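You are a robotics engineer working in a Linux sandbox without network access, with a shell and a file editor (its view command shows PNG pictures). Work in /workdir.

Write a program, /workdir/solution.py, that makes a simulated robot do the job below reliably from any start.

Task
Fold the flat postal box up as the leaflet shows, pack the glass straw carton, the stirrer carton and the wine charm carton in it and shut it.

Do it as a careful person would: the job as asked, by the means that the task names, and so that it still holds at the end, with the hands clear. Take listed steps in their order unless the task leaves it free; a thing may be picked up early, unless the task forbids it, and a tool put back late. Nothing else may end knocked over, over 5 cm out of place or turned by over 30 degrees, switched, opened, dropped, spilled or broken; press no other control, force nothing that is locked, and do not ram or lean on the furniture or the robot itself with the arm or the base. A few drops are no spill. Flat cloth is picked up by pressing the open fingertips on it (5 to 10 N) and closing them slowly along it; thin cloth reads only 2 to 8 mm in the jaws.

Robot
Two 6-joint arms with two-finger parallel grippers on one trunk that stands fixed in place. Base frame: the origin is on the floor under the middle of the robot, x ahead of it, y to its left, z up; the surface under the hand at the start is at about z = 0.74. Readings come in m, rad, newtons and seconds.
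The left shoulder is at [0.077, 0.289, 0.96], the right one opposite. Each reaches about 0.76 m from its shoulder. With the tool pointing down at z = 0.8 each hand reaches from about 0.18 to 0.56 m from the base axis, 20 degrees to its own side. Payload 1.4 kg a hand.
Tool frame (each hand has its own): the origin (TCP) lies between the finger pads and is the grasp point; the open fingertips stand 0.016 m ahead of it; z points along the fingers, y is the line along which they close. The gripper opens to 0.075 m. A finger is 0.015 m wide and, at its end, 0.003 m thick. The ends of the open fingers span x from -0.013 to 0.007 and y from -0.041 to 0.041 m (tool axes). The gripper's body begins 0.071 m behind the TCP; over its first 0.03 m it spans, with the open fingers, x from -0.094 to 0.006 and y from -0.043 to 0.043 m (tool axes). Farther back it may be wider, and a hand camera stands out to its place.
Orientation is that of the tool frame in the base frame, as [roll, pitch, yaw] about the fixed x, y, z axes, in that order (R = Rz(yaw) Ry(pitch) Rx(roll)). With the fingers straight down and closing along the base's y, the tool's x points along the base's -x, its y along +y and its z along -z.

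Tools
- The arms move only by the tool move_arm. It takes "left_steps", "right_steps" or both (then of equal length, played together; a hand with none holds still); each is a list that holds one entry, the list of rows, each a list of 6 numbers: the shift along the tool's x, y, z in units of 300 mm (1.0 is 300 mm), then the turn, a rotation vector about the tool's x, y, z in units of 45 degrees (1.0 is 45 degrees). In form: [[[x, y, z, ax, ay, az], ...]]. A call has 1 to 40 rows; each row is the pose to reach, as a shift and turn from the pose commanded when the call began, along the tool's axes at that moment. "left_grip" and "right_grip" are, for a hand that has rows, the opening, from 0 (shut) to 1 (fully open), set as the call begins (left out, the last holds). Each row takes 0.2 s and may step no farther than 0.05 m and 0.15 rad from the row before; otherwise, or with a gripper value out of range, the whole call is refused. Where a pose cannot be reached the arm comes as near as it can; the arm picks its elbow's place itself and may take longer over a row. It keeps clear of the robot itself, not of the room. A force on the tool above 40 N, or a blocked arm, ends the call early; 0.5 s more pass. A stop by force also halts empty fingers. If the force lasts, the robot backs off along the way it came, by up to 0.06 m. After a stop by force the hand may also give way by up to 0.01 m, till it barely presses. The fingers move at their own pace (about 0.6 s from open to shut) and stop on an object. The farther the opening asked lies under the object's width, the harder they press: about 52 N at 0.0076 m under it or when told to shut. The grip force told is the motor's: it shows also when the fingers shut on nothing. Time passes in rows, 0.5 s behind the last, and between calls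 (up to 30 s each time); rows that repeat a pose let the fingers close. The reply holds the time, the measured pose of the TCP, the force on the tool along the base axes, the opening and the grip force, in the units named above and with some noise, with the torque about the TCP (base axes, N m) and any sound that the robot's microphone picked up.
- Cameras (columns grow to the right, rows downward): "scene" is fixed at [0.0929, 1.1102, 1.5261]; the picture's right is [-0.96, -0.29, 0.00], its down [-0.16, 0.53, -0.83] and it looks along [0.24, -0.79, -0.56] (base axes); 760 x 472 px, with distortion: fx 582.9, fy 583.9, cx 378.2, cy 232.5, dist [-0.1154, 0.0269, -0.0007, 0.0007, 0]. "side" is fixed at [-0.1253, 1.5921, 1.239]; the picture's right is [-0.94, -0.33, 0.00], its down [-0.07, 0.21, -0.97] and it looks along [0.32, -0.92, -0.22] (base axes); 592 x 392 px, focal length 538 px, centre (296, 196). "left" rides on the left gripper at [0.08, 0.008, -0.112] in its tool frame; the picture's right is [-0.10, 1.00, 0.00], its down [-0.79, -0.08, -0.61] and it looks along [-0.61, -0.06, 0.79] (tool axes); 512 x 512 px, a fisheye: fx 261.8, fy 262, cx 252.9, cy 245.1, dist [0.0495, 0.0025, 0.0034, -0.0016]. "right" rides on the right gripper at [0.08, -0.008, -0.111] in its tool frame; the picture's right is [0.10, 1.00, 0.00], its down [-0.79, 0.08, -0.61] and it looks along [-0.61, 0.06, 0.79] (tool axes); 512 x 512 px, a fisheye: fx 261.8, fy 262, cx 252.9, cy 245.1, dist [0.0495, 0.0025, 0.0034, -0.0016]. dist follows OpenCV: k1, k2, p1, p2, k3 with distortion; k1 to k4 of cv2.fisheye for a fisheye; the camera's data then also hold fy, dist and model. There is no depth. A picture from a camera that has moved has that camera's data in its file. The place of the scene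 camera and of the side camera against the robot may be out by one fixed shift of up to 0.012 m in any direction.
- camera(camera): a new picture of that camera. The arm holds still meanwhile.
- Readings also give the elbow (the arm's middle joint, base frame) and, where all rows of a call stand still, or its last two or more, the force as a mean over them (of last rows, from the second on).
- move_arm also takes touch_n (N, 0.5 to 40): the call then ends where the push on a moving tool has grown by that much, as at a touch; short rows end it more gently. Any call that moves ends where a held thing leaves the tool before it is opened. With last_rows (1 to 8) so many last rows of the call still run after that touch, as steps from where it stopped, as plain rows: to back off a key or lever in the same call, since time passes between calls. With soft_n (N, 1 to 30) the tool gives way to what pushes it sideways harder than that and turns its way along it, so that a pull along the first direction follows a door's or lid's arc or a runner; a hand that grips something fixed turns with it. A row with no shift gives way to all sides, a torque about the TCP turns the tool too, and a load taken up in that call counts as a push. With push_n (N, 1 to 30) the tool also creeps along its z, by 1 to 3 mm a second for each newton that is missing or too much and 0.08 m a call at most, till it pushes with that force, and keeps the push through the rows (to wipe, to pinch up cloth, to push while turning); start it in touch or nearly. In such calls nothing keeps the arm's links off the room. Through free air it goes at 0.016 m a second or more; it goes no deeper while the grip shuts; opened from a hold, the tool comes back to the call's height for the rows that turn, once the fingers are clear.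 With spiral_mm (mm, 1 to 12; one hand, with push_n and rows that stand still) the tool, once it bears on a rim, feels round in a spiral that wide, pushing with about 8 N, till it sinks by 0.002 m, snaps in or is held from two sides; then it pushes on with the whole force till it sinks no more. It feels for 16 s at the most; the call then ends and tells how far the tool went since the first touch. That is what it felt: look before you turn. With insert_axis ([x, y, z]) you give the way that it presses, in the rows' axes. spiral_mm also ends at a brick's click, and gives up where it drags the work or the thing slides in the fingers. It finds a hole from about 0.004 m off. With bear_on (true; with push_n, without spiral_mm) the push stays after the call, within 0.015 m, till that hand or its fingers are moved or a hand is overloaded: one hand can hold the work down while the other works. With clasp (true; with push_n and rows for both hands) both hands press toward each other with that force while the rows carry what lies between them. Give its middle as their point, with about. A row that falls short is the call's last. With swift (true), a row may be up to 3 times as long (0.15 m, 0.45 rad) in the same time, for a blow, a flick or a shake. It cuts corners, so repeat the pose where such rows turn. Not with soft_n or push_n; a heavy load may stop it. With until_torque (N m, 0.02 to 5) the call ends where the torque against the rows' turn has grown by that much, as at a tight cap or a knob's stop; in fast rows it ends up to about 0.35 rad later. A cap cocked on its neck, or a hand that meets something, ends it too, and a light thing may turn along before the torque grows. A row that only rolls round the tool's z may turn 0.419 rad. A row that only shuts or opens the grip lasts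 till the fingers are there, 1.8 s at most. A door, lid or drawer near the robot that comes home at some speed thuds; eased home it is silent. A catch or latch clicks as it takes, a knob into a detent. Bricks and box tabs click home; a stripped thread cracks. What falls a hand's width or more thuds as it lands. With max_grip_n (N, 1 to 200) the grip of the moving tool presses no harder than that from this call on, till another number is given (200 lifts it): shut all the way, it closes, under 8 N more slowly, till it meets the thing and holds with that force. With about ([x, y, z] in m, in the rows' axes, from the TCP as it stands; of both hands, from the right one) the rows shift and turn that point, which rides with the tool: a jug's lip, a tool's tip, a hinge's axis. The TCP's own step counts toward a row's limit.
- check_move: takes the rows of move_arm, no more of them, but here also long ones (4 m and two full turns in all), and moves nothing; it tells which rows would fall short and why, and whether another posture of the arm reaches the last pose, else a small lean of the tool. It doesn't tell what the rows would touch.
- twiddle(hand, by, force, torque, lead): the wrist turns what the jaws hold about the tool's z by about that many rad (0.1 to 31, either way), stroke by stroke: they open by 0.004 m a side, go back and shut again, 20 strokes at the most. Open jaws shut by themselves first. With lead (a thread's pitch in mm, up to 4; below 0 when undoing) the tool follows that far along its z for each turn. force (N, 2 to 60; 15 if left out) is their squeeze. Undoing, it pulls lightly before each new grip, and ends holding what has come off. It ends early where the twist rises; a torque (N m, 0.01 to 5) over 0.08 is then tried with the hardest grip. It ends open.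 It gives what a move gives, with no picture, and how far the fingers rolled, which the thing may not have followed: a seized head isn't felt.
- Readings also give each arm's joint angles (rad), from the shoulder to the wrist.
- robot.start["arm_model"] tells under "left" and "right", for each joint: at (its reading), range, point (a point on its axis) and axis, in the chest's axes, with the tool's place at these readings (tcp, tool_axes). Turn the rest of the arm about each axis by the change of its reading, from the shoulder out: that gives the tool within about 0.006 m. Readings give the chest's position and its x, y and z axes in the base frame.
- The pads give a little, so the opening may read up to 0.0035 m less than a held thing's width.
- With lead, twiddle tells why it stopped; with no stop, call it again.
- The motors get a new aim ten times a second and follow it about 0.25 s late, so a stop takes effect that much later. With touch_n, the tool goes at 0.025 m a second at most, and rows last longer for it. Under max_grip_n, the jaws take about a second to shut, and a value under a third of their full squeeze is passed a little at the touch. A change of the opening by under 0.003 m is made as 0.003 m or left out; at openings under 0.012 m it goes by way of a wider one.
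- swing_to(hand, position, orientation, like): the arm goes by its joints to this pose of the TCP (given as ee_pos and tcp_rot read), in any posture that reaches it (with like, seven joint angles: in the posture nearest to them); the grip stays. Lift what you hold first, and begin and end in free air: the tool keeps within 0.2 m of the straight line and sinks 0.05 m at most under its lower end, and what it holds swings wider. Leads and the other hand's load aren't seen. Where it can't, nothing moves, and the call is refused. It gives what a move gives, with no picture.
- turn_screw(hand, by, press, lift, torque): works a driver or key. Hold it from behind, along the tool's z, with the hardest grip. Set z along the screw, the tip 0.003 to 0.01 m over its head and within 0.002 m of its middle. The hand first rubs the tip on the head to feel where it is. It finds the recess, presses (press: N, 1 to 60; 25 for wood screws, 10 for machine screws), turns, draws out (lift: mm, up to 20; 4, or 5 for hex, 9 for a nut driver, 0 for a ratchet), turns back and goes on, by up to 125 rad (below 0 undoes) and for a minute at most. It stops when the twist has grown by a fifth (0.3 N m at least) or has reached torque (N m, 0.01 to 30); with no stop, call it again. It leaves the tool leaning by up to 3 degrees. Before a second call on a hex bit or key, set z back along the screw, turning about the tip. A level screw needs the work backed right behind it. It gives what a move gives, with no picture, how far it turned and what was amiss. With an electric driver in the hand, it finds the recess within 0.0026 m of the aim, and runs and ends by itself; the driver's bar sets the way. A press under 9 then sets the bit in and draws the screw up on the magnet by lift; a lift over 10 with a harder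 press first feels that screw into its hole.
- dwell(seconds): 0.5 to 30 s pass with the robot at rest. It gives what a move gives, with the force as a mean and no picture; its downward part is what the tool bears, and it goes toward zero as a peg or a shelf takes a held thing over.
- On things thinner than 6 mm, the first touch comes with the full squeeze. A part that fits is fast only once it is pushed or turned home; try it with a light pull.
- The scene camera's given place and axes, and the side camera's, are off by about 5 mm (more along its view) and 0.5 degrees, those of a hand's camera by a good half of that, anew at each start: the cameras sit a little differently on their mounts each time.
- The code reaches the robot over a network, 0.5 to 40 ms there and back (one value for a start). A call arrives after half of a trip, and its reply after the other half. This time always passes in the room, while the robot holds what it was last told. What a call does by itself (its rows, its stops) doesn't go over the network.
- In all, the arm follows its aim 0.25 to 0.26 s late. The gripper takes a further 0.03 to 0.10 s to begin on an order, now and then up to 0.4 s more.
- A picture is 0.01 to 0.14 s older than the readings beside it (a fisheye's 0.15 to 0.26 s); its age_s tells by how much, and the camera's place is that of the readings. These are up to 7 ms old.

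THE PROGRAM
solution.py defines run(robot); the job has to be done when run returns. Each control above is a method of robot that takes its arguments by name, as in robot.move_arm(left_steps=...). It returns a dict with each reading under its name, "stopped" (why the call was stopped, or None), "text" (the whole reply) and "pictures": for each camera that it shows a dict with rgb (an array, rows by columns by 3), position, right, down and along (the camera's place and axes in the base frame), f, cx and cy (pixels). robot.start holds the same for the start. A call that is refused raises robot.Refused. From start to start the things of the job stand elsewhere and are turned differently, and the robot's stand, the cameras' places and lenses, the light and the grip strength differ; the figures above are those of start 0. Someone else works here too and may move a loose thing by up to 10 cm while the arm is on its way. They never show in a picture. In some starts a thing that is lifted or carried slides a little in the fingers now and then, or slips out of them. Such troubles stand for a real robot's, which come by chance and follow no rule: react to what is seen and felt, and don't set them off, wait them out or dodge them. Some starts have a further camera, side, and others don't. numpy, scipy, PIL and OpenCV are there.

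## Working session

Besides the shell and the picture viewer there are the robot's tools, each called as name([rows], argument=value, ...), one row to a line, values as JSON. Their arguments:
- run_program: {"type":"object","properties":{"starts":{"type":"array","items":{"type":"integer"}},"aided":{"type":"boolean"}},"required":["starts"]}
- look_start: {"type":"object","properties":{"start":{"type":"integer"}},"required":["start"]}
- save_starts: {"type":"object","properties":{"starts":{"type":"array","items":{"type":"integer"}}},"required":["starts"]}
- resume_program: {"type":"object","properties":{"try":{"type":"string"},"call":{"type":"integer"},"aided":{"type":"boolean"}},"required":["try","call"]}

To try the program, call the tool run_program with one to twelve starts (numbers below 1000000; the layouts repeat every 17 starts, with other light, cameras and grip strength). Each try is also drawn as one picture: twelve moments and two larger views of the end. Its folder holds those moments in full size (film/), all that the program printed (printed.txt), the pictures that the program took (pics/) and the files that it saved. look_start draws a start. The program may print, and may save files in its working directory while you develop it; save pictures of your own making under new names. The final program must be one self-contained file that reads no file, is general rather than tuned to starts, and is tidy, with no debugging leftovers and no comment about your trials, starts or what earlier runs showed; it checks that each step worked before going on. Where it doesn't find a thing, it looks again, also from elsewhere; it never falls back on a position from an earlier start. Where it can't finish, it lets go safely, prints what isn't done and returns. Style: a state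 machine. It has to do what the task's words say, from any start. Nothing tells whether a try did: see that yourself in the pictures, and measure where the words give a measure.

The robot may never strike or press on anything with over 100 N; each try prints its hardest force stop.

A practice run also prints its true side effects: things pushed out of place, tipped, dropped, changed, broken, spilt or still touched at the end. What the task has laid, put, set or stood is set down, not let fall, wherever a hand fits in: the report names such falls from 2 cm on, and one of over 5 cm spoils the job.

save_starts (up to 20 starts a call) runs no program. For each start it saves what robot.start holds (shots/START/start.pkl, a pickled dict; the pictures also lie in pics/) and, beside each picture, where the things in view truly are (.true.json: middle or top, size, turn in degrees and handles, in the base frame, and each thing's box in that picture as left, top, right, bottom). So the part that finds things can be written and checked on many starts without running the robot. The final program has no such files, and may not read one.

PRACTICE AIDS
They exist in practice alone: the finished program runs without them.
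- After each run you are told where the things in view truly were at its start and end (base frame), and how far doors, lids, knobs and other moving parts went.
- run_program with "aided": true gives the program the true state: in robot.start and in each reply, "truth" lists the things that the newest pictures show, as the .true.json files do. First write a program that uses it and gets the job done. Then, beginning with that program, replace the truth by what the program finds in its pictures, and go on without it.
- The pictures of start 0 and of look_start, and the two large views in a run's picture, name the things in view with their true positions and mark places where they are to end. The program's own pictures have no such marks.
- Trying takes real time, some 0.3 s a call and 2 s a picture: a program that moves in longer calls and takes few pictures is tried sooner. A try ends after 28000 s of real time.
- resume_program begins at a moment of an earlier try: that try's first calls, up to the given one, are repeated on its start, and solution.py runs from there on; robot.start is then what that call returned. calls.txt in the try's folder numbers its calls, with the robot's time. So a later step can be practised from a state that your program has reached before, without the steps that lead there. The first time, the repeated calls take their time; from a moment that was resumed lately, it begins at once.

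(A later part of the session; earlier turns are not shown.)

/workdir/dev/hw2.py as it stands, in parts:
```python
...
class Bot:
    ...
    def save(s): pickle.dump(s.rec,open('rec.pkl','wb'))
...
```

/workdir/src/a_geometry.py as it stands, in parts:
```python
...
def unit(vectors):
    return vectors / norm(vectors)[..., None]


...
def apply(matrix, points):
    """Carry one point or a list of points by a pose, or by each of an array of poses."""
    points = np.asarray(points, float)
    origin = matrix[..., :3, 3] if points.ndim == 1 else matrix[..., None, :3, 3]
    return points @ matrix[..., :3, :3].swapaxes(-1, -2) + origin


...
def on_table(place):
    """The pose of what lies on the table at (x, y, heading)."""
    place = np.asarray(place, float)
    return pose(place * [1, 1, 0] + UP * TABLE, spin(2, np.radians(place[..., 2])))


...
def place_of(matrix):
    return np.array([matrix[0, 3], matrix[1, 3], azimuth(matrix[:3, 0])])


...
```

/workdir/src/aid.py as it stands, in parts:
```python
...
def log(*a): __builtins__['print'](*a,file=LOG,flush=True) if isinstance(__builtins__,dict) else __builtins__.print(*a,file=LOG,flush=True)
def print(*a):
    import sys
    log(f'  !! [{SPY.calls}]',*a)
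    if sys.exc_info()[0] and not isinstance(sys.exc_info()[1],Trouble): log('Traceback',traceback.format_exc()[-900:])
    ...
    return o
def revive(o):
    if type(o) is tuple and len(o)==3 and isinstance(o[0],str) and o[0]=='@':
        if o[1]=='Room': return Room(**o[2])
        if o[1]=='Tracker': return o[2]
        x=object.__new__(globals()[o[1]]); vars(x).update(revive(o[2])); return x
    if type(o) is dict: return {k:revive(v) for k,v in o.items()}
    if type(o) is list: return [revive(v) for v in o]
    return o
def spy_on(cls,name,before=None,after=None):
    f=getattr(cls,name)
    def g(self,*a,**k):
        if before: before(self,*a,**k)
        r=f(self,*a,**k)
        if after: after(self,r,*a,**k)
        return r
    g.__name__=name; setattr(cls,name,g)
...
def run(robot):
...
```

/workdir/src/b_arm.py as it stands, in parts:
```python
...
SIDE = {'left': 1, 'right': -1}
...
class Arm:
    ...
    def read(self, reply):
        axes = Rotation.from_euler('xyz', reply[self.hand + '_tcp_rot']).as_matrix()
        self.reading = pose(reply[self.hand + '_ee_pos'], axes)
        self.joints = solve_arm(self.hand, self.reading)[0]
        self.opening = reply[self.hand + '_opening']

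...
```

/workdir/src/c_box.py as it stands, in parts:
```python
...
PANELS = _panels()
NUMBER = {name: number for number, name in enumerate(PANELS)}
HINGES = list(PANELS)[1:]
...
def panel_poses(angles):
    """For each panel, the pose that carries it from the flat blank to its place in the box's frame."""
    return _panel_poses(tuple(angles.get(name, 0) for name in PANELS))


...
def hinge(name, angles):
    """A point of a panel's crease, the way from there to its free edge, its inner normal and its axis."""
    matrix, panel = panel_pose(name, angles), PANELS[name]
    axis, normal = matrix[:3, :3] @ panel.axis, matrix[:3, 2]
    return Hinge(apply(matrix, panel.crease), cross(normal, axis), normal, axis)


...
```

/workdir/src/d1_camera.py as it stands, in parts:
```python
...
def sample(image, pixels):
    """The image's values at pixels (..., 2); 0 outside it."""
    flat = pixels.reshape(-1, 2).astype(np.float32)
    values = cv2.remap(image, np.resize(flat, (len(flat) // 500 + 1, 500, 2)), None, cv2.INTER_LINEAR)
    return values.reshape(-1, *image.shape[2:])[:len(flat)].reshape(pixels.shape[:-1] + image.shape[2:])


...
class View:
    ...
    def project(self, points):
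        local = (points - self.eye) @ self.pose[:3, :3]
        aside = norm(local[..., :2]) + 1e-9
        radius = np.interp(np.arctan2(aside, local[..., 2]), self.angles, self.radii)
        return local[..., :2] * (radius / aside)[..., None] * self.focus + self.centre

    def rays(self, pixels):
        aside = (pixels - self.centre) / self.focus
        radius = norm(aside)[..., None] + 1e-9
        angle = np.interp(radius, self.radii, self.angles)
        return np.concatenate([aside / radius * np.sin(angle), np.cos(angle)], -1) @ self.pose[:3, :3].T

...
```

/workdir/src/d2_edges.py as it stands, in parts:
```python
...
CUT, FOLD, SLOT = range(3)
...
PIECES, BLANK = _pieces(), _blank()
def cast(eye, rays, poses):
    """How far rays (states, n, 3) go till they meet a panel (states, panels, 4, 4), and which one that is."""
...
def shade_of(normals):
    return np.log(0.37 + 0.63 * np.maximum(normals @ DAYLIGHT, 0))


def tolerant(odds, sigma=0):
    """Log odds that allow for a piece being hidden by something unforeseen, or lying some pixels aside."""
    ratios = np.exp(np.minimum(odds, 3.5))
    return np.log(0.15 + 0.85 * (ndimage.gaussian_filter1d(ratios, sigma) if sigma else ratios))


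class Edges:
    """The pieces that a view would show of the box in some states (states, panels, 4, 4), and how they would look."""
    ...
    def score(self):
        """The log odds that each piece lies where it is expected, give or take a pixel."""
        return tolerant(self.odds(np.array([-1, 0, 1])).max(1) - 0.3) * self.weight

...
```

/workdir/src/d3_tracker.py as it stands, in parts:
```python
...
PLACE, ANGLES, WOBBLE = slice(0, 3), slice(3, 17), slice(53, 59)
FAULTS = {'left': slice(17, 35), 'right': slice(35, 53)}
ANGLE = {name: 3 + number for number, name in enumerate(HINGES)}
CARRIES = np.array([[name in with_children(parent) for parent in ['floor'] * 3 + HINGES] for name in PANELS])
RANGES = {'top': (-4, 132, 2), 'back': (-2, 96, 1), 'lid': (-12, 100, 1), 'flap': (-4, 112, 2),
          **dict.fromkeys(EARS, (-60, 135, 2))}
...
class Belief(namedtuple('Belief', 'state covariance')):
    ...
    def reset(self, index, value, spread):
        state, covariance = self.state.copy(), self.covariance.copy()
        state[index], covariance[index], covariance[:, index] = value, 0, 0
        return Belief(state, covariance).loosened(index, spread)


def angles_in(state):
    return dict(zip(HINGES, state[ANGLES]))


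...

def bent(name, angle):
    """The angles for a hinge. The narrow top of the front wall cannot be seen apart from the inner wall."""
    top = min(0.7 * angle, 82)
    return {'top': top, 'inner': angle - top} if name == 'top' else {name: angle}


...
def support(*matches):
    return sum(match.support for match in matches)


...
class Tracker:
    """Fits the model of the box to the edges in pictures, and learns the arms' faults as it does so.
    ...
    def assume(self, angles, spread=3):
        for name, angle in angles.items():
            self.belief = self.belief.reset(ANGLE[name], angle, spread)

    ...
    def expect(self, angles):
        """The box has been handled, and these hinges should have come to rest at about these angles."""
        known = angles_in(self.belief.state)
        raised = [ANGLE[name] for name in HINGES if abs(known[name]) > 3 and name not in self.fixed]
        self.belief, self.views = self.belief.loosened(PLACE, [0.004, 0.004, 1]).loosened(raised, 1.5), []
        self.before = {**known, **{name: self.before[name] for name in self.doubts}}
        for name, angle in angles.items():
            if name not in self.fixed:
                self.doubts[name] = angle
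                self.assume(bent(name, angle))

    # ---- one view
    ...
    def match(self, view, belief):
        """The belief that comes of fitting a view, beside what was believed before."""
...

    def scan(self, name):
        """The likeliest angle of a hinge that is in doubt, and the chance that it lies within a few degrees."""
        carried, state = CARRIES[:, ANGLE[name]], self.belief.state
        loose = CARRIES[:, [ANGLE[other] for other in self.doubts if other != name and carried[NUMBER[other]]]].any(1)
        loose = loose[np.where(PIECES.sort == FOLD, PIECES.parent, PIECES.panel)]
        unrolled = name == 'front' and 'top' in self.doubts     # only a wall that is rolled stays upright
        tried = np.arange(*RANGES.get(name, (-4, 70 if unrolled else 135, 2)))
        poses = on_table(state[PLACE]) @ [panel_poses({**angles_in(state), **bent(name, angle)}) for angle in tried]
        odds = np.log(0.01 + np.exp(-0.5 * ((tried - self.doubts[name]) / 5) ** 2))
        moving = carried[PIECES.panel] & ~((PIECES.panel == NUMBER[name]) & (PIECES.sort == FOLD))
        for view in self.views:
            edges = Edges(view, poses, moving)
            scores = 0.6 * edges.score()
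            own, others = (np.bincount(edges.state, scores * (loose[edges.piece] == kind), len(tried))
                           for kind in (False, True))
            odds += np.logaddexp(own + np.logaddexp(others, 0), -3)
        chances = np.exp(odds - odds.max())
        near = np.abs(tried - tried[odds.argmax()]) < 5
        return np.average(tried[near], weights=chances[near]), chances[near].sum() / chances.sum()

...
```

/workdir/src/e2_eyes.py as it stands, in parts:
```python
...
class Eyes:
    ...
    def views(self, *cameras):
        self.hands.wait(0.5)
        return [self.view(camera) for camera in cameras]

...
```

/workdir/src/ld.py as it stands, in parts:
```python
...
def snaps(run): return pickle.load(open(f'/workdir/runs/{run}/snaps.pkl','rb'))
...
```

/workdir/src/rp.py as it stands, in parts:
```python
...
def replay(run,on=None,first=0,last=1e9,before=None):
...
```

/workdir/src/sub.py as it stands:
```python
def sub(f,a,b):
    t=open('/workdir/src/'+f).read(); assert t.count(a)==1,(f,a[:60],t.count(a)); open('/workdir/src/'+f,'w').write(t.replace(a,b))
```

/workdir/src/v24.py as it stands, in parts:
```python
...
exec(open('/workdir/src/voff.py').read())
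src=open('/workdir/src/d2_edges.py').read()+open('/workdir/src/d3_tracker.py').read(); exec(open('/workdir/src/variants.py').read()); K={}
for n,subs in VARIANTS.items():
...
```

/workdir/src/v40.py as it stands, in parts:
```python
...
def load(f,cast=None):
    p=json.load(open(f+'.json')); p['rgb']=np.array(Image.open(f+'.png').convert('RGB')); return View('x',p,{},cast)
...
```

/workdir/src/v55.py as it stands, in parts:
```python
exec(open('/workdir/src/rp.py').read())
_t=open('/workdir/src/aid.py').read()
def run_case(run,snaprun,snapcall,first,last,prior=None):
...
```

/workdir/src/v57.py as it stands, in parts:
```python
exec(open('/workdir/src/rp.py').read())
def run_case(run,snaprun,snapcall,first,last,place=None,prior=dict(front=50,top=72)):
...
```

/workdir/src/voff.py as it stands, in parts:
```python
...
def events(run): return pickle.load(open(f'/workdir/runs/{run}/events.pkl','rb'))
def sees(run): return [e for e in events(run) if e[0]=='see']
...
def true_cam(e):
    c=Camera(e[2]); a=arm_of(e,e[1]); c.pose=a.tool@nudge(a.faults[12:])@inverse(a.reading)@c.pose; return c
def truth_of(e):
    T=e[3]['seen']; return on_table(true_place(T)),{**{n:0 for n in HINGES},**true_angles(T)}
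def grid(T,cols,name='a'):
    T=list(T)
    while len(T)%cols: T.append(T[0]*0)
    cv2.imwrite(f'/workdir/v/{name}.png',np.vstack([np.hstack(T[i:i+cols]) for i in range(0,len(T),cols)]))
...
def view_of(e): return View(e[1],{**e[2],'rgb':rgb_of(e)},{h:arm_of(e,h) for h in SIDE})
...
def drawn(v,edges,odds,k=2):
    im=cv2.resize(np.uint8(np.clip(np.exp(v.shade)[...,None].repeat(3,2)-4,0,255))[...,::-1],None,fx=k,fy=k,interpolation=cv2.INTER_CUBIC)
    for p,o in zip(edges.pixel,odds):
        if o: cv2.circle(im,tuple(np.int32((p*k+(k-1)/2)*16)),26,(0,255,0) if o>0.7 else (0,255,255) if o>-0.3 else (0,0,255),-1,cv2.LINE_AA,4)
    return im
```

```bash
cd /workdir/src; cat > /tmp/e1.py <<'E'
from sub import sub
t=open('d3_tracker.py').read()
a=t.index("    def scan(self, name):")
new='''    def scan(self, names):
        """The likeliest angles of some hinges in doubt, and the chance that they lie within a few degrees."""
        carried, state = CARRIES[:, ANGLE[names[0]]], self.belief.state
        later = [ANGLE[other] for other in self.doubts if other not in names and carried[NUMBER[other]]]
        loose = CARRIES[:, later].any(1)[np.where(PIECES.sort == FOLD, PIECES.parent, PIECES.panel)]
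        moving = carried[PIECES.panel] & ~((PIECES.panel == NUMBER[names[0]]) & (PIECES.sort == FOLD))
        tried = np.array(list(product(*(np.arange(*RANGES.get(name, (-4, 135, 2))) for name in names))))
        odds = np.log(0.01 + np.exp(-0.5 * ((tried - [self.doubts[name] for name in names]) / 5) ** 2)).sum(1)
        for some in np.array_split(np.arange(len(tried)), len(tried) // 150 + 1):
            turned = [{**angles_in(state), **bent(dict(zip(names, row)))} for row in tried[some]]
            poses = on_table(state[PLACE]) @ [panel_poses(angles) for angles in turned]
            for view in self.views:
                edges = Edges(view, poses, moving)
                scores = 0.6 * edges.score()
                own, others = (np.bincount(edges.state, scores * (loose[edges.piece] == kind), len(some))
                               for kind in (False, True))
                odds[some] += np.logaddexp(own + np.logaddexp(others, 0), -3)
        chances = np.exp(odds - odds.max())
        near = (np.abs(tried - tried[odds.argmax()]) < 5).all(1)
        return dict(zip(names, np.average(tried[near], 0, chances[near]))), chances[near].sum() / chances.sum()

    def resolve(self, least_chance):
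        """Settle the doubts of which the views make sure enough, from the floor outward.

        The inner wall hides the front wall from above, so these two are settled together.
        """
        for name in HINGES:
            if name in self.doubts and PANELS[name].parent not in self.doubts:
                angles, chance = self.scan([name, 'top'] if name == 'front' and 'top' in self.doubts else [name])
                if chance >= least_chance:
                    self.assume(bent(angles), 2)
                    self.doubts = {other: angle for other, angle in self.doubts.items() if other not in angles}
'''
t=t[:a]+new
open('d3_tracker.py','w').write(t)
sub('d3_tracker.py','''def bent(name, angle):
    """The angles for a hinge. The narrow top of the front wall cannot be seen apart from the inner wall."""
    top = min(0.7 * angle, 82)
    return {'top': top, 'inner': angle - top} if name == 'top' else {name: angle}
''','''def bent(angles):
    """The angles as seen, for the hinges. The narrow top of the front wall is not seen apart from the inner wall."""
    if 'top' not in angles:
        return angles
    top = min(0.7 * angles['top'], 82)
    return {**angles, 'top': top, 'inner': angles['top'] - top}
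''')
sub('d3_tracker.py','self.assume(bent(name, angle))\n','self.assume(bent({name: angle}))\n')
E
PYTHONPATH=. python3 /tmp/e1.py; grep -n "bent(" [a-h]*_*.py
cat > v59.py <<'E'
exec(open('/workdir/src/rp.py').read())
_t=open('/workdir/src/aid.py').read(); exec(_t[_t.index('def revive'):_t.index('def spy_on')])
def go(run,first=0):
    EV=events(run); res=[e for e in EV if e[0]=='resume']
    started=[not res]
    def before(k,a,sc,cur):
        if not started[0]:
            started[0]=1; t=res[0][1][2]['tracker'][2] if 0 else pickle.load(open(f'/workdir/runs/126_start{run[-3:]}/snaps.pkl','rb'))[{'411':467,'413':499}[run[-3:]]]['scene'][2]['tracker'][2]
            sc.tracker.belief=Belief(*t['belief'])
            for h in SIDE: sc.arms[h].faults=sc.tracker.belief.state[FAULTS[h]]
        tr=sc.tracker
        if k=='resolve' and 'front' in tr.doubts and 'top' in tr.doubts:
            A=truth_of(cur)[1]; t0=time.time(); r=tr.scan(['front','top'])
            print(run,cur[3]['call'],len(tr.views),'true %.0f %.0f'%(A['front'],A['top']+A['inner']),'prior %.0f %.0f'%(tr.doubts['front'],tr.doubts['top']),'-> %.0f %.0f (%.2f) %.1fs'%(r[0]['front'],r[0]['top'],r[1],time.time()-t0),flush=True)
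    replay(run,before=before,first=first)
for r in sys.argv[1:]:
    r,_,f=r.partition(':'); go(r,int(f or 0))
E
(timeout 560 python3 v59.py 131_start413 130_start413 127_start411 > /tmp/o1 2>&1 &  timeout 560 python3 v59.py 128_start413 129_start413 126_start411:467 > /tmp/o2 2>&1; wait); cat /tmp/o1 /tmp/o2
```

```text
d3_tracker.py:45:def bent(angles):
d3_tracker.py:111:                self.assume(bent({name: angle}))
d3_tracker.py:273:            turned = [{**angles_in(state), **bent(dict(zip(names, row)))} for row in tried[some]]
d3_tracker.py:294:                    self.assume(bent(angles), 2)
131_start413 563 4 true 52 83 prior 50 72 -> 52 94 (0.86) 5.3s
131_start413 566 5 true 52 83 prior 50 72 -> 52 94 (1.00) 10.2s
131_start413 711 2 true 9 180 prior 52 84 -> 2 -3 (0.69) 4.3s
131_start413 714 3 true 9 180 prior 52 84 -> 2 49 (0.53) 6.3s
131_start413 717 4 true 9 180 prior 52 84 -> 2 24 (0.85) 6.9s
131_start413 815 2 true 13 120 prior 52 84 -> 70 88 (0.79) 4.6s
131_start413 818 3 true 13 120 prior 52 84 -> 74 80 (0.98) 5.3s
130_start413 560 2 true 52 83 prior 50 72 -> 92 74 (0.70) 4.5s
130_start413 563 3 true 52 83 prior 50 72 -> 50 108 (0.47) 6.1s
130_start413 618 2 true 52 115 prior 52 84 -> 46 130 (0.96) 4.5s
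128_start413 560 2 true 52 83 prior 50 72 -> 92 73 (0.71) 4.0s
128_start413 563 3 true 52 83 prior 50 72 -> 54 11 (0.62) 6.2s
128_start413 566 4 true 52 83 prior 50 72 -> 54 82 (1.00) 6.6s
128_start413 631 4 true 13 74 prior 50 90 -> 34 36 (1.00) 7.9s
128_start413 738 2 true 16 70 prior 50 90 -> 21 40 (0.41) 4.0s
128_start413 741 3 true 16 70 prior 50 90 -> 19 65 (0.70) 5.2s
129_start413 560 2 true 52 83 prior 50 72 -> 90 84 (0.77) 4.4s
129_start413 563 3 true 52 83 prior 50 72 -> 51 94 (0.35) 4.9s
129_start413 654 2 true 90 179 prior 90 72 -> 84 -0 (1.00) 5.2s
```

```bash
cd /workdir/src; cat > v60.py <<'E'
exec(open('/workdir/src/v59.py').read().split('def go')[0])
run='131_start413'; started=[0]
class Done(Exception): pass
def before(k,a,sc,cur):
    tr=sc.tracker
    if not started[0]:
        started[0]=1; t=pickle.load(open(f'/workdir/runs/126_start413/snaps.pkl','rb'))[499]['scene'][2]['tracker'][2]
        tr.belief=Belief(*t['belief'])
        for h in SIDE: sc.arms[h].faults=tr.belief.state[FAULTS[h]]
    if k=='resolve' and cur[3]['call']==566:
        B,A=truth_of(cur); st=tr.belief.state; print(place_of(B),st[PLACE]); print({n:(round(a),round(A[n])) for n,a in angles_in(st).items()})
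        T=[]
        for ang in ({'front':52,'top':83},{'front':52,'top':94}):
            poses=(on_table(st[PLACE])@panel_poses({**angles_in(st),**bent(ang)}))[None]
            for v in [v for v in tr.views if v.name=='left']:
                e=Edges(v,poses); s=e.score(); mv=CARRIES[:,ANGLE['front']][PIECES.panel[e.piece]]; print(ang,v.id,s[mv].sum().round(1),s[~mv].sum().round(1))
                im=drawn(v,e,s/np.maximum(e.weight,1e-3)*(e.weight>0)); c=np.int32(np.median(e.pixel[mv],0)*2); x,y=np.clip(c-[300,280],0,[1024-600,1024-560]); T.append(im[y:y+560,x:x+600])
        grid(T,len(T)//2); raise Done
try: replay(run,before=before)
except Done: pass
E
python3 v60.py
```

```text
[ 0.398  0.191 77.554] [ 0.401  0.193 77.875]
{'side_l': (88, 91), 'side_r': (90, 90), 'ear_lf': (94, 90), 'ear_rf': (94, 90), 'ear_lb': (96, 95), 'ear_rb': (96, 96), 'front': (50, 52), 'top': (50, 58), 'inner': (22, 25), 'back': (0, 0), 'lid': (0, 0), 'wing_l': (0, 0), 'wing_r': (0, 0), 'flap': (0, 0)}
{'front': 52, 'top': 83} 0 -15.1 29.6
{'front': 52, 'top': 83} 3 -32.3 60.4
{'front': 52, 'top': 83} 4 8.3 42.9
{'front': 52, 'top': 94} 0 11.2 42.2
{'front': 52, 'top': 94} 3 5.8 57.0
{'front': 52, 'top': 94} 4 24.6 42.9
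```

View /workdir/v/a.png

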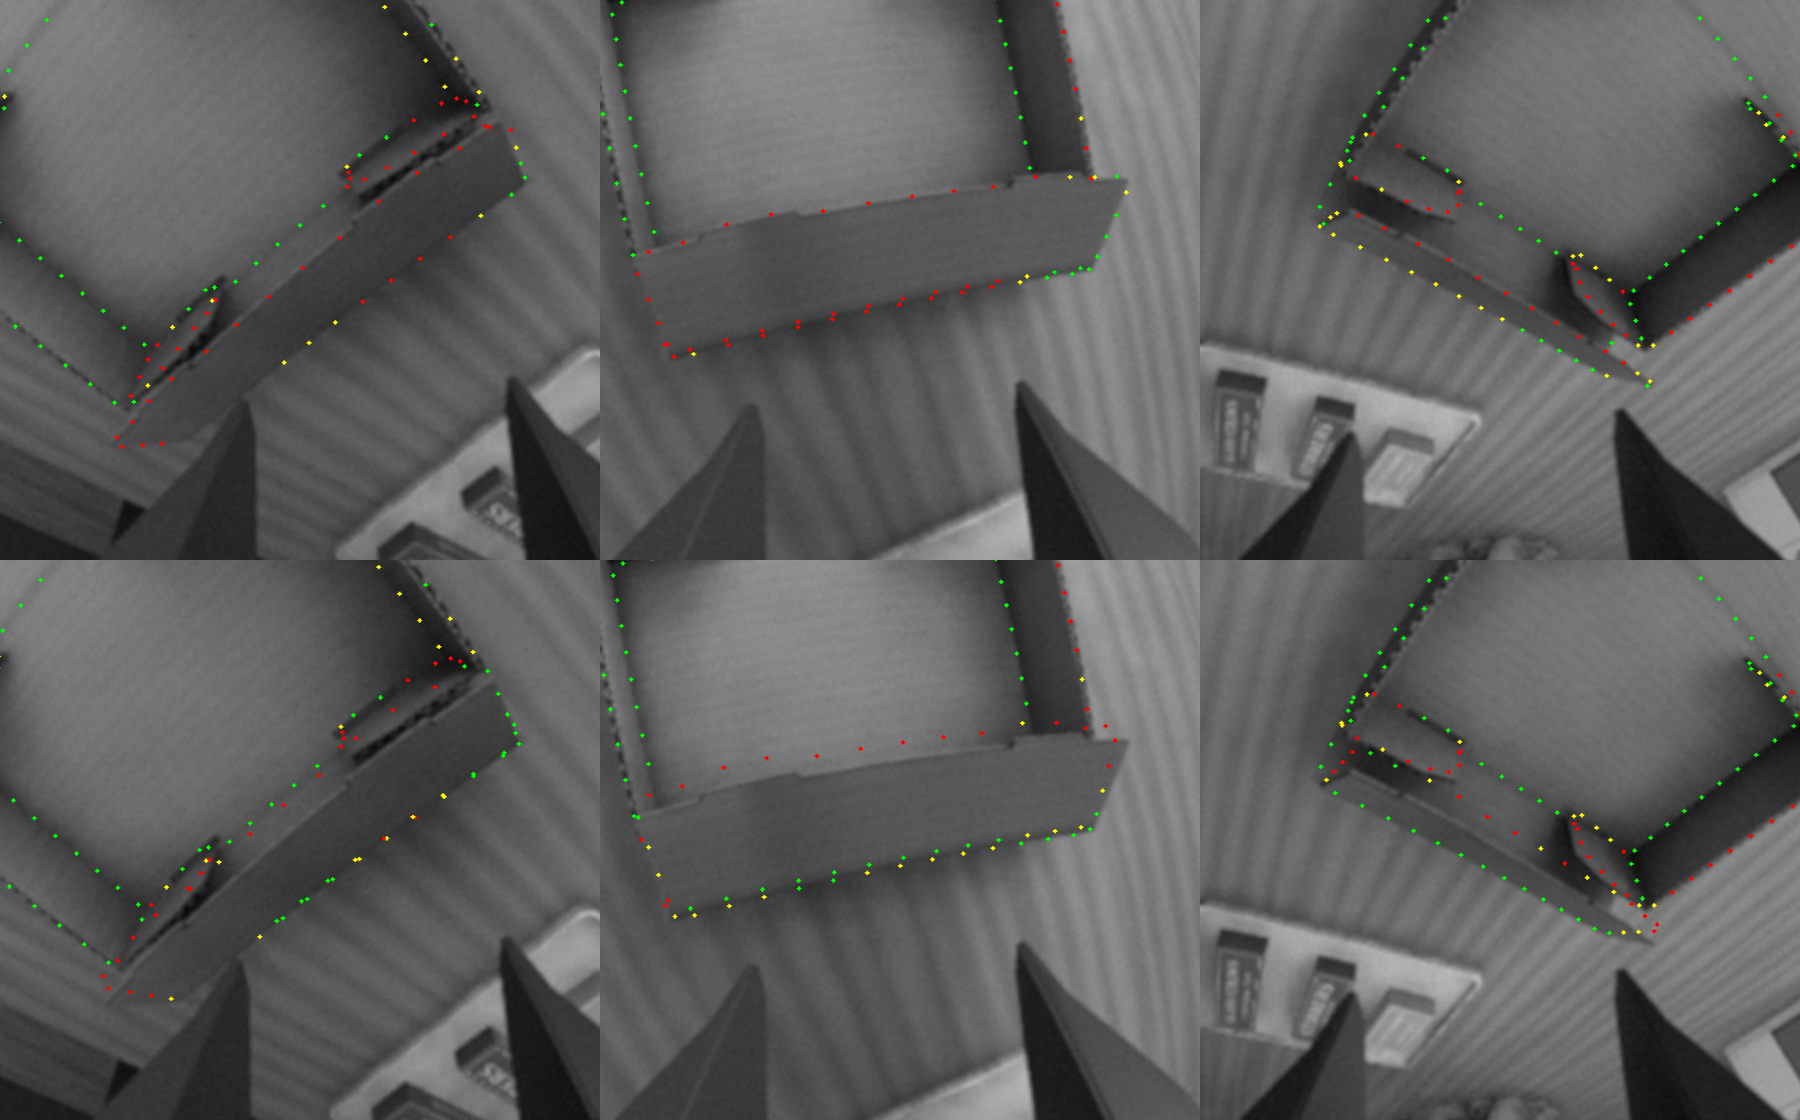

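```bash
cd /workdir/src; sed -n 1,60p d2_edges.py; cat > v61.py <<'E'
exec(open('/workdir/src/voff.py').read())
rows=[];vid=0
for run in sys.argv[1:]:
    for e in sees(run)[14::2]:
        if e[1]=='scene' or 'flat postal box' not in e[3]['truth'] or e[3]['carried']: continue
        B,A=truth_of(e); v=view_of(e); v.pose=true_cam(e).pose; P=B@panel_poses(A); vid+=1
        for n,(p,M) in enumerate(zip(PANELS.values(),P)):
            c=p.outline.mean(0); pts=apply(M,np.c_[c+(p.outline-c)*0.45,np.zeros(len(p.outline))]); rays=unit(pts-v.eye)
            reach,met=cast(v.eye,rays[None],P[None]); px=v.project(pts); ok=(met[0]==n)&(sample(np.float32(v.open&v.brown),px)>0.99)&(np.abs(rays@M[:3,2])>0.3)
            if ok.sum()<2: continue
            outer=(rays[0]@M[:3,2])>0; N=M[:3,2]*(-1 if outer else 1)
            rows.append((vid,np.median(sample(v.shade,px)[ok]),outer,*N,n))
R=np.array(rows,float); np.save('/tmp/alb.npy',R)
def fit(X):
    X=X.copy(); y=R[:,1].copy()
    for k in np.unique(R[:,0]): m=R[:,0]==k; X[m]-=X[m].mean(0); y[m]-=y[m].mean()
    c=np.linalg.lstsq(X,y,rcond=None)[0]; print(c,np.std(y-X@c),np.std(y))
s=shade_of(R[:,3:6]); print(len(R),R[:,2].sum()); fit(s[:,None]); fit(np.c_[s,R[:,2]]); fit(np.c_[s,R[:,2],R[:,2]*s])
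E
python3 v61.py 126_start408 126_start409 126_start410 125_start329 125_start350
```

```text
# ======================================================================== the box's edges in a picture

CUT, FOLD, SLOT = range(3)
Pieces = namedtuple('Pieces', 'panel parent sort middle half')


def _pieces():
    """Short straight pieces of the blank's cut edges, creases and slots; each runs clockwise round its panel."""
    def on_crease(name, ends):
        return np.abs((ends - PANELS[name].crease) @ cross(UP, PANELS[name].axis)).max() < 0.0002

    lines = [('floor', SLOT, np.array([[-0.0699, 0.057 * side - 0.013, 0], [-0.0699, 0.057 * side + 0.013, 0]]))
             for side in (1, -1)]
    for name, panel in PANELS.items():
        corners = np.c_[panel.outline, np.zeros(len(panel.outline))]
        if cv2.contourArea(np.float32(panel.outline), True) > 0:
            corners = corners[::-1]
        for ends in np.stack([corners, np.roll(corners, -1, 0)], 1):
            if not any(on_crease(child, ends) for child in HINGES if PANELS[child].parent == name):
                lines.append((name, FOLD if panel.parent and on_crease(name, ends) else CUT, ends))
    rows = []
    for name, sort, (a, b) in lines:
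        count = int(norm(b - a) / 0.015 + 0.6)
        rows += [(NUMBER[name], NUMBER[PANELS[name].parent or name], sort,
                  a + (b - a) * (k + 0.5) / count + UP * CARD / 2, (b - a) / count / 2) for k in range(count)]
    return Pieces(*map(np.array, zip(*rows)))


def _blank():
    """For each millimetre of the flat blank, the number of its panel."""
    numbers = np.full((700, 700), -1, np.int16)
    for number, panel in enumerate(PANELS.values()):
        cv2.fillPoly(numbers, [np.int32((panel.outline[:, ::-1] * 1000 + 350) * 8)], number, shift=3)
    return numbers


PIECES, BLANK = _pieces(), _blank()


def cast(eye, rays, poses):
    """How far rays (states, n, 3) go till they meet a panel (states, panels, 4, 4), and which one that is."""
    axes = poses[..., :3, :3]
    eyes, rays = (eye - poses[..., None, :3, 3]) @ axes, rays[:, None] @ axes
    reach = (CARD / 2 - eyes[..., 2]) / (rays[..., 2] + 1e-12)
    cells = np.clip((eyes[..., :2] + rays[..., :2] * reach[..., None]) * 1000 + 350.5, 0, len(BLANK) - 1).astype(int)
    reach[(BLANK[cells[..., 0], cells[..., 1]] != np.arange(len(PANELS))[:, None]) | (reach < 0)] = np.inf
    return reach.min(1), reach.argmin(1)


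DAYLIGHT = np.array([0.77, 0.19, 1])
RIM_BAND, SLIT, CREASE, CONTRAST, PLAIN = range(5)

# For each look of an edge, how much the cues speak for it (as log odds). The columns: the change of shade as it is
# expected, and either way; the changes of redness and of depth of colour; darkness; ripple; and a constant.
EVIDENCE = np.array([[0.0, 0.0, 1.13, 0.0, 0.8, 1.09, -1.84],
                     [0.0, 0.0, 0.0, 0.0, 1.6, 0.0, -1.01],
                     [0.0, 0.0, 0.0, 0.0, 1.2, 0.0, -0.87],
                     [1.67, 0.0, 0.0, 0.29, 0.0, 0.0, -2.09],Traceback (most recent call last):
  File "/workdir/src/v61.py", line 6, in <module>
    B,A=truth_of(e); v=view_of(e); v.pose=true_cam(e).pose; P=B@panel_poses(A); vid+=1
                                          ~~~~~~~~^^^
  File "<string>", line 11, in true_cam
NameError: name 'Camera' is not defined
```

```bash
cd /workdir/src; sed -i 's/v.pose=true_cam(e).pose;/a=arm_of(e,e[1]); v.pose=a.camera_correction(a.faults)@v.given;/' v61.py; time python3 v61.py 126_start408 126_start409 126_start410 125_start329 125_start350; cat d1_camera.py | sed -n 60,161p
```

```text
2438 302.0
[0.783] 0.14026349423601778 0.3016728309963487
[ 0.753 -0.097] 0.13795409406313114 0.3016728309963487
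[ 0.755 -0.105 -0.013] 0.13794729753014615 0.3016728309963487
        rgb = picture['rgb'].astype(np.float32) + 4
        self.shade, self.tint = np.log(rgb.mean(2)), -np.diff(np.log(blur(rgb, 0.8)))
        self.open = ~self.covered(arms.values()) & grown(blur(rgb.max(2), 2) > 22, 1)
        self.cast = self.cast_on_table() if cast is None else cast
        self.tint -= np.float32(self.cast)

    def cast_on_table(self):
        spots = self.project(np.mgrid[0.25:0.6:30j, -0.05:0.45:30j, TABLE:TABLE:1j].reshape(3, -1).T)
        casts = sample(self.tint, spots)[self.shows(self.open, spots)] - CARD_TINT
        return np.median(casts, 0) if len(casts) else np.zeros(2)

    def moved_to(self, camera_pose):
        """The same picture, as if it had been taken from there."""
        view = copy(self)
        view.pose, view.slopes = camera_pose, self.slopes
        return view

    @property
    def eye(self):
        return self.pose[:3, 3]

    def project(self, points):
        local = (points - self.eye) @ self.pose[:3, :3]
        aside = norm(local[..., :2]) + 1e-9
        radius = np.interp(np.arctan2(aside, local[..., 2]), self.angles, self.radii)
        return local[..., :2] * (radius / aside)[..., None] * self.focus + self.centre

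    def rays(self, pixels):
        aside = (pixels - self.centre) / self.focus
        radius = norm(aside)[..., None] + 1e-9
        angle = np.interp(radius, self.radii, self.angles)
        return np.concatenate([aside / radius * np.sin(angle), np.cos(angle)], -1) @ self.pose[:3, :3].T

    def on_level(self, pixels, height):
        rays = self.rays(pixels)
        return self.eye + rays * (height - self.eye[2]) / np.minimum(rays[..., 2:], -0.01)

    @staticmethod
    def shows(mask, pixels):
        return sample(np.uint8(mask), pixels) > 0

    def covered(self, arms):
        """The pixels that the arms hide."""
        height, width = self.shade.shape
        balls = np.vstack([arm.true_balls for arm in arms]) - self.eye
        radii = np.tile(RADII + np.interp(RADII, [0.002, 0.012, 0.019], [0, 0.006, 0]), len(arms))
        radii += 0.002 + 0.025 * norm(balls)
        far = norm(balls) > radii + 0.005
        rays = self.rays(np.stack(np.meshgrid(np.arange(1.5, width, 4), np.arange(1.5, height, 4)), -1))
        inside = (rays @ unit(balls[far]).T - np.sqrt(1 - (radii / norm(balls))[far] ** 2)).max(-1)
        return cv2.resize(inside, (width, height)) > 0

    @cached_property
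    def brown(self):
        """The pixels that show card or wood."""
        red, yellow = np.moveaxis(blur(self.tint, 1), -1, 0)
        return self.open & (red + yellow > 0.33) & (red > 0.04) & (yellow > 0.15) & (yellow < red + 0.32)

    def colours(self, sigma, neutral=GREY_TINT):
        """The hue and the strength of the pixels' colours."""
        colour = blur(self.tint, sigma) - neutral
        return azimuth(np.moveaxis(colour, -1, 0)), norm(colour)

    @cached_property
    def table(self):
        """The pixels that surely show the table or card, and not the floor, which is yellower."""
        hue, _ = self.colours(3)
        mask = shrunk(self.brown & (blur(self.tint.sum(2), 1.5) > 0.47) & (hue < 61), 1)
        pixels = np.stack(np.meshgrid(*map(np.arange, mask.shape[::-1])), -1)
        return joined(patches(mask, 4000), mask) & (self.rays(pixels)[..., 2] < -0.3)

    @cached_property
    def slopes(self):
        """Slopes of shade, redness and depth of colour; curvatures of shade at three scales; and where they hold."""
        valid = shrunk(grown(self.brown, 2), 3) & self.open
        planes = np.dstack([self.shade, self.tint[..., 0], self.tint.sum(2)])
        filled = blur(planes * valid[..., None], 4) / (blur(valid, 4)[..., None] + 1e-6)
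        shade, red, depth = np.moveaxis(np.where(valid[..., None], planes, filled), -1, 0)

        def derivative(plane, sigma, dx, dy):
            return cv2.Sobel(blur(plane, sigma), -1, dx, dy, ksize=1 if dx * dy == 0 else 3) * (
                sigma ** (dx + dy) / (4 if dx * dy else 1 if dx + dy == 2 else 2))

        first = [derivative(plane, sigma, *order) for plane, sigma in ((shade, 1), (red, 1.8), (depth, 1.3))
                 for order in ((1, 0), (0, 1))]
        second = [derivative(shade, sigma, *order) for sigma in SCALES for order in ((2, 0), (1, 1), (0, 2))]
        return cv2.merge([np.int16(np.rint(plane * FINENESS)) for plane in first + second + [shrunk(valid, 2)]])

    def slopes_at(self, pixels):
        return sample(self.slopes, pixels) / np.float32(FINENESS)

    @cached_property
    def cardness(self):
        """From -1 on wood to 1 on card, which is less red than the wood near it, or of a deeper colour in shade."""
        def local(plane, mask, size):
            return ndimage.uniform_filter(plane * mask, size) / (ndimage.uniform_filter(np.float32(mask), size) + 1e-4)

        brown = self.brown & (self.colours(3)[0] < 62)
        red, depth = local(self.tint[..., 0], brown, 7), local(self.tint.sum(2), brown, 5)
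        paler = local(red - 0.3 * depth, brown & (depth < 0.8), 220) - (red - 0.3 * depth)
        values = np.clip(np.maximum(paler / 0.015, (depth - 0.8) / 0.1), -1, 1)
        return np.float32(np.where(brown, values, -0.5 * self.open))
real	0m13.501s
user	0m12.922s
sys	0m0.844s
```

```bash
cd /workdir/src; cat > v62.py <<'E'
exec(open('/workdir/src/v59.py').read().split('def go')[0])
OUT=[]
F,Tp=np.arange(-4,96,2),np.arange(0,186,3); tried=np.array(list(product(F,Tp)))
def maps(tr,view):
    state=tr.belief.state; carried=CARRIES[:,ANGLE['front']]; moving=carried[PIECES.panel]&~((PIECES.panel==NUMBER['front'])&(PIECES.sort==FOLD)); out=np.zeros((4,len(tried)))
    for some in np.array_split(np.arange(len(tried)),25):
        poses=on_table(state[PLACE])@[panel_poses({**angles_in(state),**bent(dict(front=a,top=b))}) for a,b in tried[some]]
        e=Edges(view,poses,moving); o=e.odds(np.arange(-3,4))
        for k,s in enumerate((tolerant(o[:,2:5].max(1)-0.3),tolerant(o[:,1:6].max(1)-0.5),tolerant(o.max(1)-0.7),np.ones(len(o)))): out[k,some]=np.bincount(e.state,s*e.weight,len(some))
    return out
def go(run,first=0):
    res=[e for e in events(run) if e[0]=='resume']; started=[not res]; C={}
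    def before(k,a,sc,cur):
        if not started[0]:
            started[0]=1; t=pickle.load(open(f'/workdir/runs/126_start{run[-3:]}/snaps.pkl','rb'))[{'411':467,'413':499}[run[-3:]]]['scene'][2]['tracker'][2]
            sc.tracker.belief=Belief(*t['belief'])
            for h in SIDE: sc.arms[h].faults=sc.tracker.belief.state[FAULTS[h]]
        tr=sc.tracker
        if k=='resolve':
            if 'front' in tr.doubts and 'top' in tr.doubts:
                A=truth_of(cur)[1]
                for v in tr.views:
                    if v.id not in C: C[v.id]=maps(tr,v)
                OUT.append(dict(run=run,call=cur[3]['call'],true=(A['front'],A['top']+A['inner']),prior=(tr.doubts['front'],tr.doubts['top']),maps=[C[v.id] for v in tr.views],names=[v.name for v in tr.views]))
                if a[0]==0 or nxt[0] is None: pass
    nxt=[None]
    def resolve(self,c):
        if 'front' in self.doubts and 'top' in self.doubts:
            if c==0: A=truth_of(self.views[-1].e)[1]; self.assume(A); self.doubts.clear()
        else: _r(self,c)
    Tracker.resolve=resolve
    replay(run,before=before,first=first)
_r=Tracker.resolve
for r in sys.argv[2:]:
    r,_,f=r.partition(':'); go(r,int(f or 0)); pickle.dump(OUT,open(sys.argv[1],'wb'))
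E
(timeout 560 python3 v62.py /tmp/m1.pkl 131_start413 130_start413 127_start411 > /tmp/o1 2>&1 &  timeout 560 python3 v62.py /tmp/m2.pkl 128_start413 129_start413 126_start411:467 > /tmp/o2 2>&1; wait); cat /tmp/o1 /tmp/o2
cat > v63.py <<'E'
import pickle,numpy as np
from itertools import product
F,Tp=np.arange(-4,96,2),np.arange(0,186,3); tried=np.array(list(product(F,Tp)))
for c in pickle.load(open('/tmp/m1.pkl','rb'))+pickle.load(open('/tmp/m2.pkl','rb')):
    s='%s %d n%d true %.0f/%.0f prior %.0f/%.0f:'%(c['run'][:3],c['call'],len(c['maps']),*c['true'],*c['prior'])
    for k in range(3):
        odds=np.log(0.01+np.exp(-0.5*((tried-c['prior'])/5)**2)).sum(1)+sum(np.logaddexp(0.6*m[k],-3) for m in c['maps'])
        odds[(tried[:,0]>70)|(tried[:,1]>132)]=-1e9
        ch=np.exp(odds-odds.max()); near=(np.abs(tried-tried[odds.argmax()])<5).all(1)
        s+='  %d/%d (%.2f)'%(*tried[odds.argmax()],ch[near].sum()/ch.sum())
    print(s)
E
python3 v63.py
```

```text
131 563 n4 true 52/83 prior 50/72:  44/0 (1.00)  44/0 (1.00)  44/0 (1.00)
131 566 n5 true 52/83 prior 50/72:  52/96 (1.00)  48/99 (1.00)  44/0 (0.84)
131 569 n6 true 52/83 prior 50/72:  50/93 (0.69)  48/99 (1.00)  50/93 (0.99)
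131 711 n2 true 9/180 prior 52/84:  2/0 (0.44)  2/0 (0.34)  4/9 (0.51)
131 714 n3 true 9/180 prior 52/84:  2/48 (0.37)  4/3 (0.43)  4/6 (0.70)
131 717 n4 true 9/180 prior 52/84:  2/24 (0.73)  4/15 (0.77)  6/3 (0.57)
131 815 n2 true 13/120 prior 52/84:  70/90 (0.86)  70/90 (0.61)  70/90 (0.64)
131 818 n3 true 13/120 prior 52/84:  70/90 (0.99)  70/90 (0.97)  70/90 (0.98)
128 560 n2 true 52/83 prior 50/72:  50/93 (0.93)  50/93 (0.24)  54/15 (0.61)
128 563 n3 true 52/83 prior 50/72:  54/15 (0.57)  54/15 (0.60)  54/15 (0.63)
128 566 n4 true 52/83 prior 50/72:  56/81 (1.00)  56/81 (1.00)  58/78 (1.00)
128 631 n4 true 13/74 prior 50/90:  34/36 (1.00)  34/36 (1.00)  34/36 (1.00)
128 637 n3 true 13/74 prior 50/90:  34/36 (1.00)  32/39 (1.00)  32/39 (1.00)
128 643 n3 true 13/74 prior 50/90:  32/39 (1.00)  32/39 (1.00)  32/39 (1.00)
128 738 n2 true 16/70 prior 50/90:  20/45 (0.32)  6/75 (0.61)  6/75 (0.70)
128 741 n3 true 16/70 prior 50/90:  16/69 (0.62)  16/69 (0.77)  6/75 (0.64)
129 560 n2 true 52/83 prior 50/72:  50/93 (1.00)  50/93 (0.67)  54/12 (0.57)
129 563 n3 true 52/83 prior 50/72:  50/93 (0.95)  54/27 (0.56)  54/12 (0.67)
129 654 n2 true 90/179 prior 90/72:  68/108 (0.98)  68/108 (0.91)  70/3 (0.68)
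129 671 n2 true 90/179 prior 90/72:  42/72 (0.82)  44/72 (0.70)  48/30 (0.22)
```

```bash
cd /workdir/src; cat > v64.py <<'E'
exec(open('/workdir/src/v59.py').read().split('def go')[0])
def go(run,first=0):
    res=[e for e in events(run) if e[0]=='resume']; started=[not res]; done=set()
    def before(k,a,sc,cur):
        if not started[0]:
            started[0]=1; t=pickle.load(open(f'/workdir/runs/126_start{run[-3:]}/snaps.pkl','rb'))[{'411':467,'413':499}[run[-3:]]]['scene'][2]['tracker'][2]
            sc.tracker.belief=Belief(*t['belief'])
            for h in SIDE: sc.arms[h].faults=sc.tracker.belief.state[FAULTS[h]]
        tr=sc.tracker
        if k=='resolve' and 'front' in tr.doubts and 'top' in tr.doubts:
            A=truth_of(cur)[1]; D=tr.doubts; tr.doubts={}; t0=time.time(); out=[]; views=[v for v in tr.views if v.arm][-3:]
            for f,t in product((12,32,52),(20,50,80,110,140)):
                b=bent(dict(front=f,top=t)); B=tr.belief.reset([ANGLE[n] for n in b],list(b.values()),[8,9,6]); ms=[]
                for v in views[::-1]: m=tr.match(v,B); B=m.belief
                ms=[tr.match(v,B) for v in views]
                a=angles_in(B.state); out.append((support(*ms),a['front'],a['top']+a['inner']))
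            tr.doubts=D
            print(run[:3],cur[3]['call'],len(views),'true %.0f/%.0f'%(A['front'],A['top']+A['inner']),' '.join('%.0f: %.0f/%.0f '%o for o in sorted(out)[::-1][:4]),'%.0fs'%(time.time()-t0),flush=True)
    def resolve(self,c):
        if 'front' in self.doubts and 'top' in self.doubts:
            if c==0: A=truth_of(self.views[-1].e)[1]; self.assume(A); self.doubts.clear()
        else: _r(self,c)
    Tracker.resolve=resolve
    replay(run,before=before,first=first)
_r=Tracker.resolve
for r in sys.argv[1:]:
    r,_,f=r.partition(':'); go(r,int(f or 0))
E
(timeout 500 python3 v64.py 131_start413 130_start413 > /tmp/o1 2>&1 &  timeout 500 python3 v64.py 128_start413 129_start413  > /tmp/o2 2>&1; wait); cat /tmp/o1 /tmp/o2
```

```text
131 563 3 true 52/83 167: 54/97  121: 46/89  103: 51/112  94: 52/86  4s
131 566 3 true 52/83 157: 46/115  133: 52/87  132: 52/87  111: 34/136  4s
131 569 3 true 52/83 257: 51/99  200: 50/85  199: 50/132  190: 45/135  5s
131 711 2 true 9/180 223: 40/111  210: 41/114  209: 13/46  198: 38/129  5s
131 714 3 true 9/180 368: 5/49  334: 4/68  326: 37/116  320: 2/73  5s
131 717 3 true 9/180 346: 4/148  345: 3/53  336: 2/144  334: 4/70  6s
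131 815 2 true 13/120 253: 25/161  242: 20/117  241: 23/138  229: 33/120  4s
131 818 3 true 13/120 370: 71/140  358: 12/52  354: 23/160  342: 17/29  5s
130 560 2 true 52/83 86: 56/169  82: 52/112  79: 53/86  69: 34/140  5s
130 563 3 true 52/83 173: 33/139  166: 49/117  162: 52/86  161: 49/135  5s
130 618 2 true 52/115 309: 50/119  306: 50/114  286: 47/124  183: 47/59  4s
130 622 3 true 52/115 430: 50/119  412: 48/124  375: 51/108  312: 40/136  4s
130 625 3 true 52/115 386: 49/118  378: 51/119  375: 51/119  183: 47/28  5s
128 560 2 true 52/83 80: 53/85  76: 56/159  70: 53/112  64: 36/139  2s
128 563 3 true 52/83 157: 51/89  148: 53/82  144: 47/28  129: 54/125  5s
128 566 3 true 52/83 262: 53/82  222: 49/90  204: 43/142  202: 40/118  5s
128 631 3 true 13/74 377: 33/38  288: 21/59  280: 17/68  274: 23/55  4s
128 637 2 true 13/74 138: 28/15  126: 14/72  121: 16/70  118: 13/42  2s
128 643 1 true 13/74 196: 32/39  142: 30/31  100: 13/73  93: 17/68  3s
128 738 2 true 16/70 249: 22/58  246: 18/68  240: 20/57  238: 27/36  2s
128 741 3 true 16/70 406: 17/68  400: 20/66  392: 19/61  383: 20/38  5s
129 560 2 true 52/83 87: 52/112  75: 53/85  71: 55/160  55: 34/140  4s
129 563 3 true 52/83 168: 45/116  166: 41/103  164: 52/87  145: 52/87  5s
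129 654 2 true 90/179 176: 35/116  164: 75/17  111: 75/60  107: 15/19  5s
```

```bash
cd /workdir/src; cat > v63.py <<'E'
import pickle,numpy as np
from itertools import product
F,Tp=np.arange(-4,96,2),np.arange(0,186,3); tried=np.array(list(product(F,Tp)))
for c in pickle.load(open('/tmp/m1.pkl','rb'))+pickle.load(open('/tmp/m2.pkl','rb')):
    s='%s %d n%d true %.0f/%.0f prior %.0f/%.0f:'%(c['run'][:3],c['call'],len(c['maps']),*c['true'],*c['prior'])
    ev=sum(np.logaddexp(0.6*m[0],-3) for m in c['maps'])
    for w in (0.1,0.3,0.5,0.8):
        odds=-w*np.abs(tried-c['prior'])@[1.5,1]+ev
        odds[(tried[:,0]>70)|(tried[:,1]>132)]=-1e9
        ch=np.exp(odds-odds.max()); near=(np.abs(tried-tried[odds.argmax()])<5).all(1)
        s+='  %d/%d (%.2f)'%(*tried[odds.argmax()],ch[near].sum()/ch.sum())
    print(s,'ev %.0f'%ev.max())
E
python3 v63.py; grep -n "def rest_after" -A6 *.py | head
```

```text
131 563 n4 true 52/83 prior 50/72:  44/0 (0.92)  52/96 (1.00)  50/93 (0.98)  50/93 (1.00) ev 57
131 566 n5 true 52/83 prior 50/72:  52/96 (1.00)  52/96 (1.00)  52/96 (1.00)  52/96 (1.00) ev 65
131 569 n6 true 52/83 prior 50/72:  50/93 (0.78)  50/93 (0.91)  50/93 (0.97)  50/93 (0.99) ev 85
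131 711 n2 true 9/180 prior 52/84:  4/54 (0.41)  4/78 (0.38)  52/84 (0.89)  52/84 (0.98) ev 30
131 714 n3 true 9/180 prior 52/84:  2/51 (0.70)  4/66 (0.62)  4/66 (0.96)  52/84 (0.98) ev 59
131 717 n4 true 9/180 prior 52/84:  2/24 (0.77)  2/54 (0.64)  4/66 (0.30)  4/66 (0.95) ev 86
131 815 n2 true 13/120 prior 52/84:  70/90 (0.86)  70/90 (0.77)  70/87 (0.96)  70/84 (0.91) ev 34
131 818 n3 true 13/120 prior 52/84:  70/90 (0.99)  70/90 (0.99)  70/87 (1.00)  70/87 (1.00) ev 65
128 560 n2 true 52/83 prior 50/72:  50/93 (1.00)  50/93 (1.00)  50/93 (1.00)  50/93 (0.74) ev 22
128 563 n3 true 52/83 prior 50/72:  52/18 (0.57)  52/27 (0.56)  52/75 (0.76)  50/72 (0.89) ev 27
128 566 n4 true 52/83 prior 50/72:  56/81 (1.00)  56/81 (1.00)  56/81 (1.00)  56/81 (1.00) ev 68
128 631 n4 true 13/74 prior 50/90:  34/36 (1.00)  34/36 (1.00)  34/36 (1.00)  34/36 (1.00) ev 72
128 637 n3 true 13/74 prior 50/90:  34/36 (1.00)  34/36 (1.00)  34/36 (1.00)  34/36 (1.00) ev 65
128 643 n3 true 13/74 prior 50/90:  32/39 (1.00)  32/39 (1.00)  32/39 (1.00)  32/39 (0.89) ev 59
128 738 n2 true 16/70 prior 50/90:  20/45 (0.44)  18/66 (0.28)  50/90 (0.89)  50/90 (0.98) ev 30
128 741 n3 true 16/70 prior 50/90:  16/69 (0.86)  16/69 (0.88)  16/69 (0.82)  50/90 (0.96) ev 44
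129 560 n2 true 52/83 prior 50/72:  50/93 (1.00)  50/93 (1.00)  50/93 (1.00)  50/93 (0.99) ev 23
129 563 n3 true 52/83 prior 50/72:  50/93 (0.99)  50/93 (1.00)  50/93 (1.00)  50/93 (0.98) ev 37
129 654 n2 true 90/179 prior 90/72:  68/108 (1.00)  68/108 (0.66)  70/72 (0.91)  70/72 (0.98) ev 79
129 671 n2 true 90/179 prior 90/72:  42/72 (0.47)  42/72 (0.92)  42/72 (0.97)  42/72 (0.99) ev 37
g_steps.py:31:def rest_after(fold):
g_steps.py-32-    """The angle to which card springs back from a fold that was held for some seconds."""
g_steps.py-33-    return 0.64 * max(fold - 11, 0)
g_steps.py-34-
g_steps.py-35-
g_steps.py-36-def edge_height(name, angles):
g_steps.py-37-    return apply(panel_pose(name, angles), [*FREE_EDGES[name].spot, 0])[2]
```

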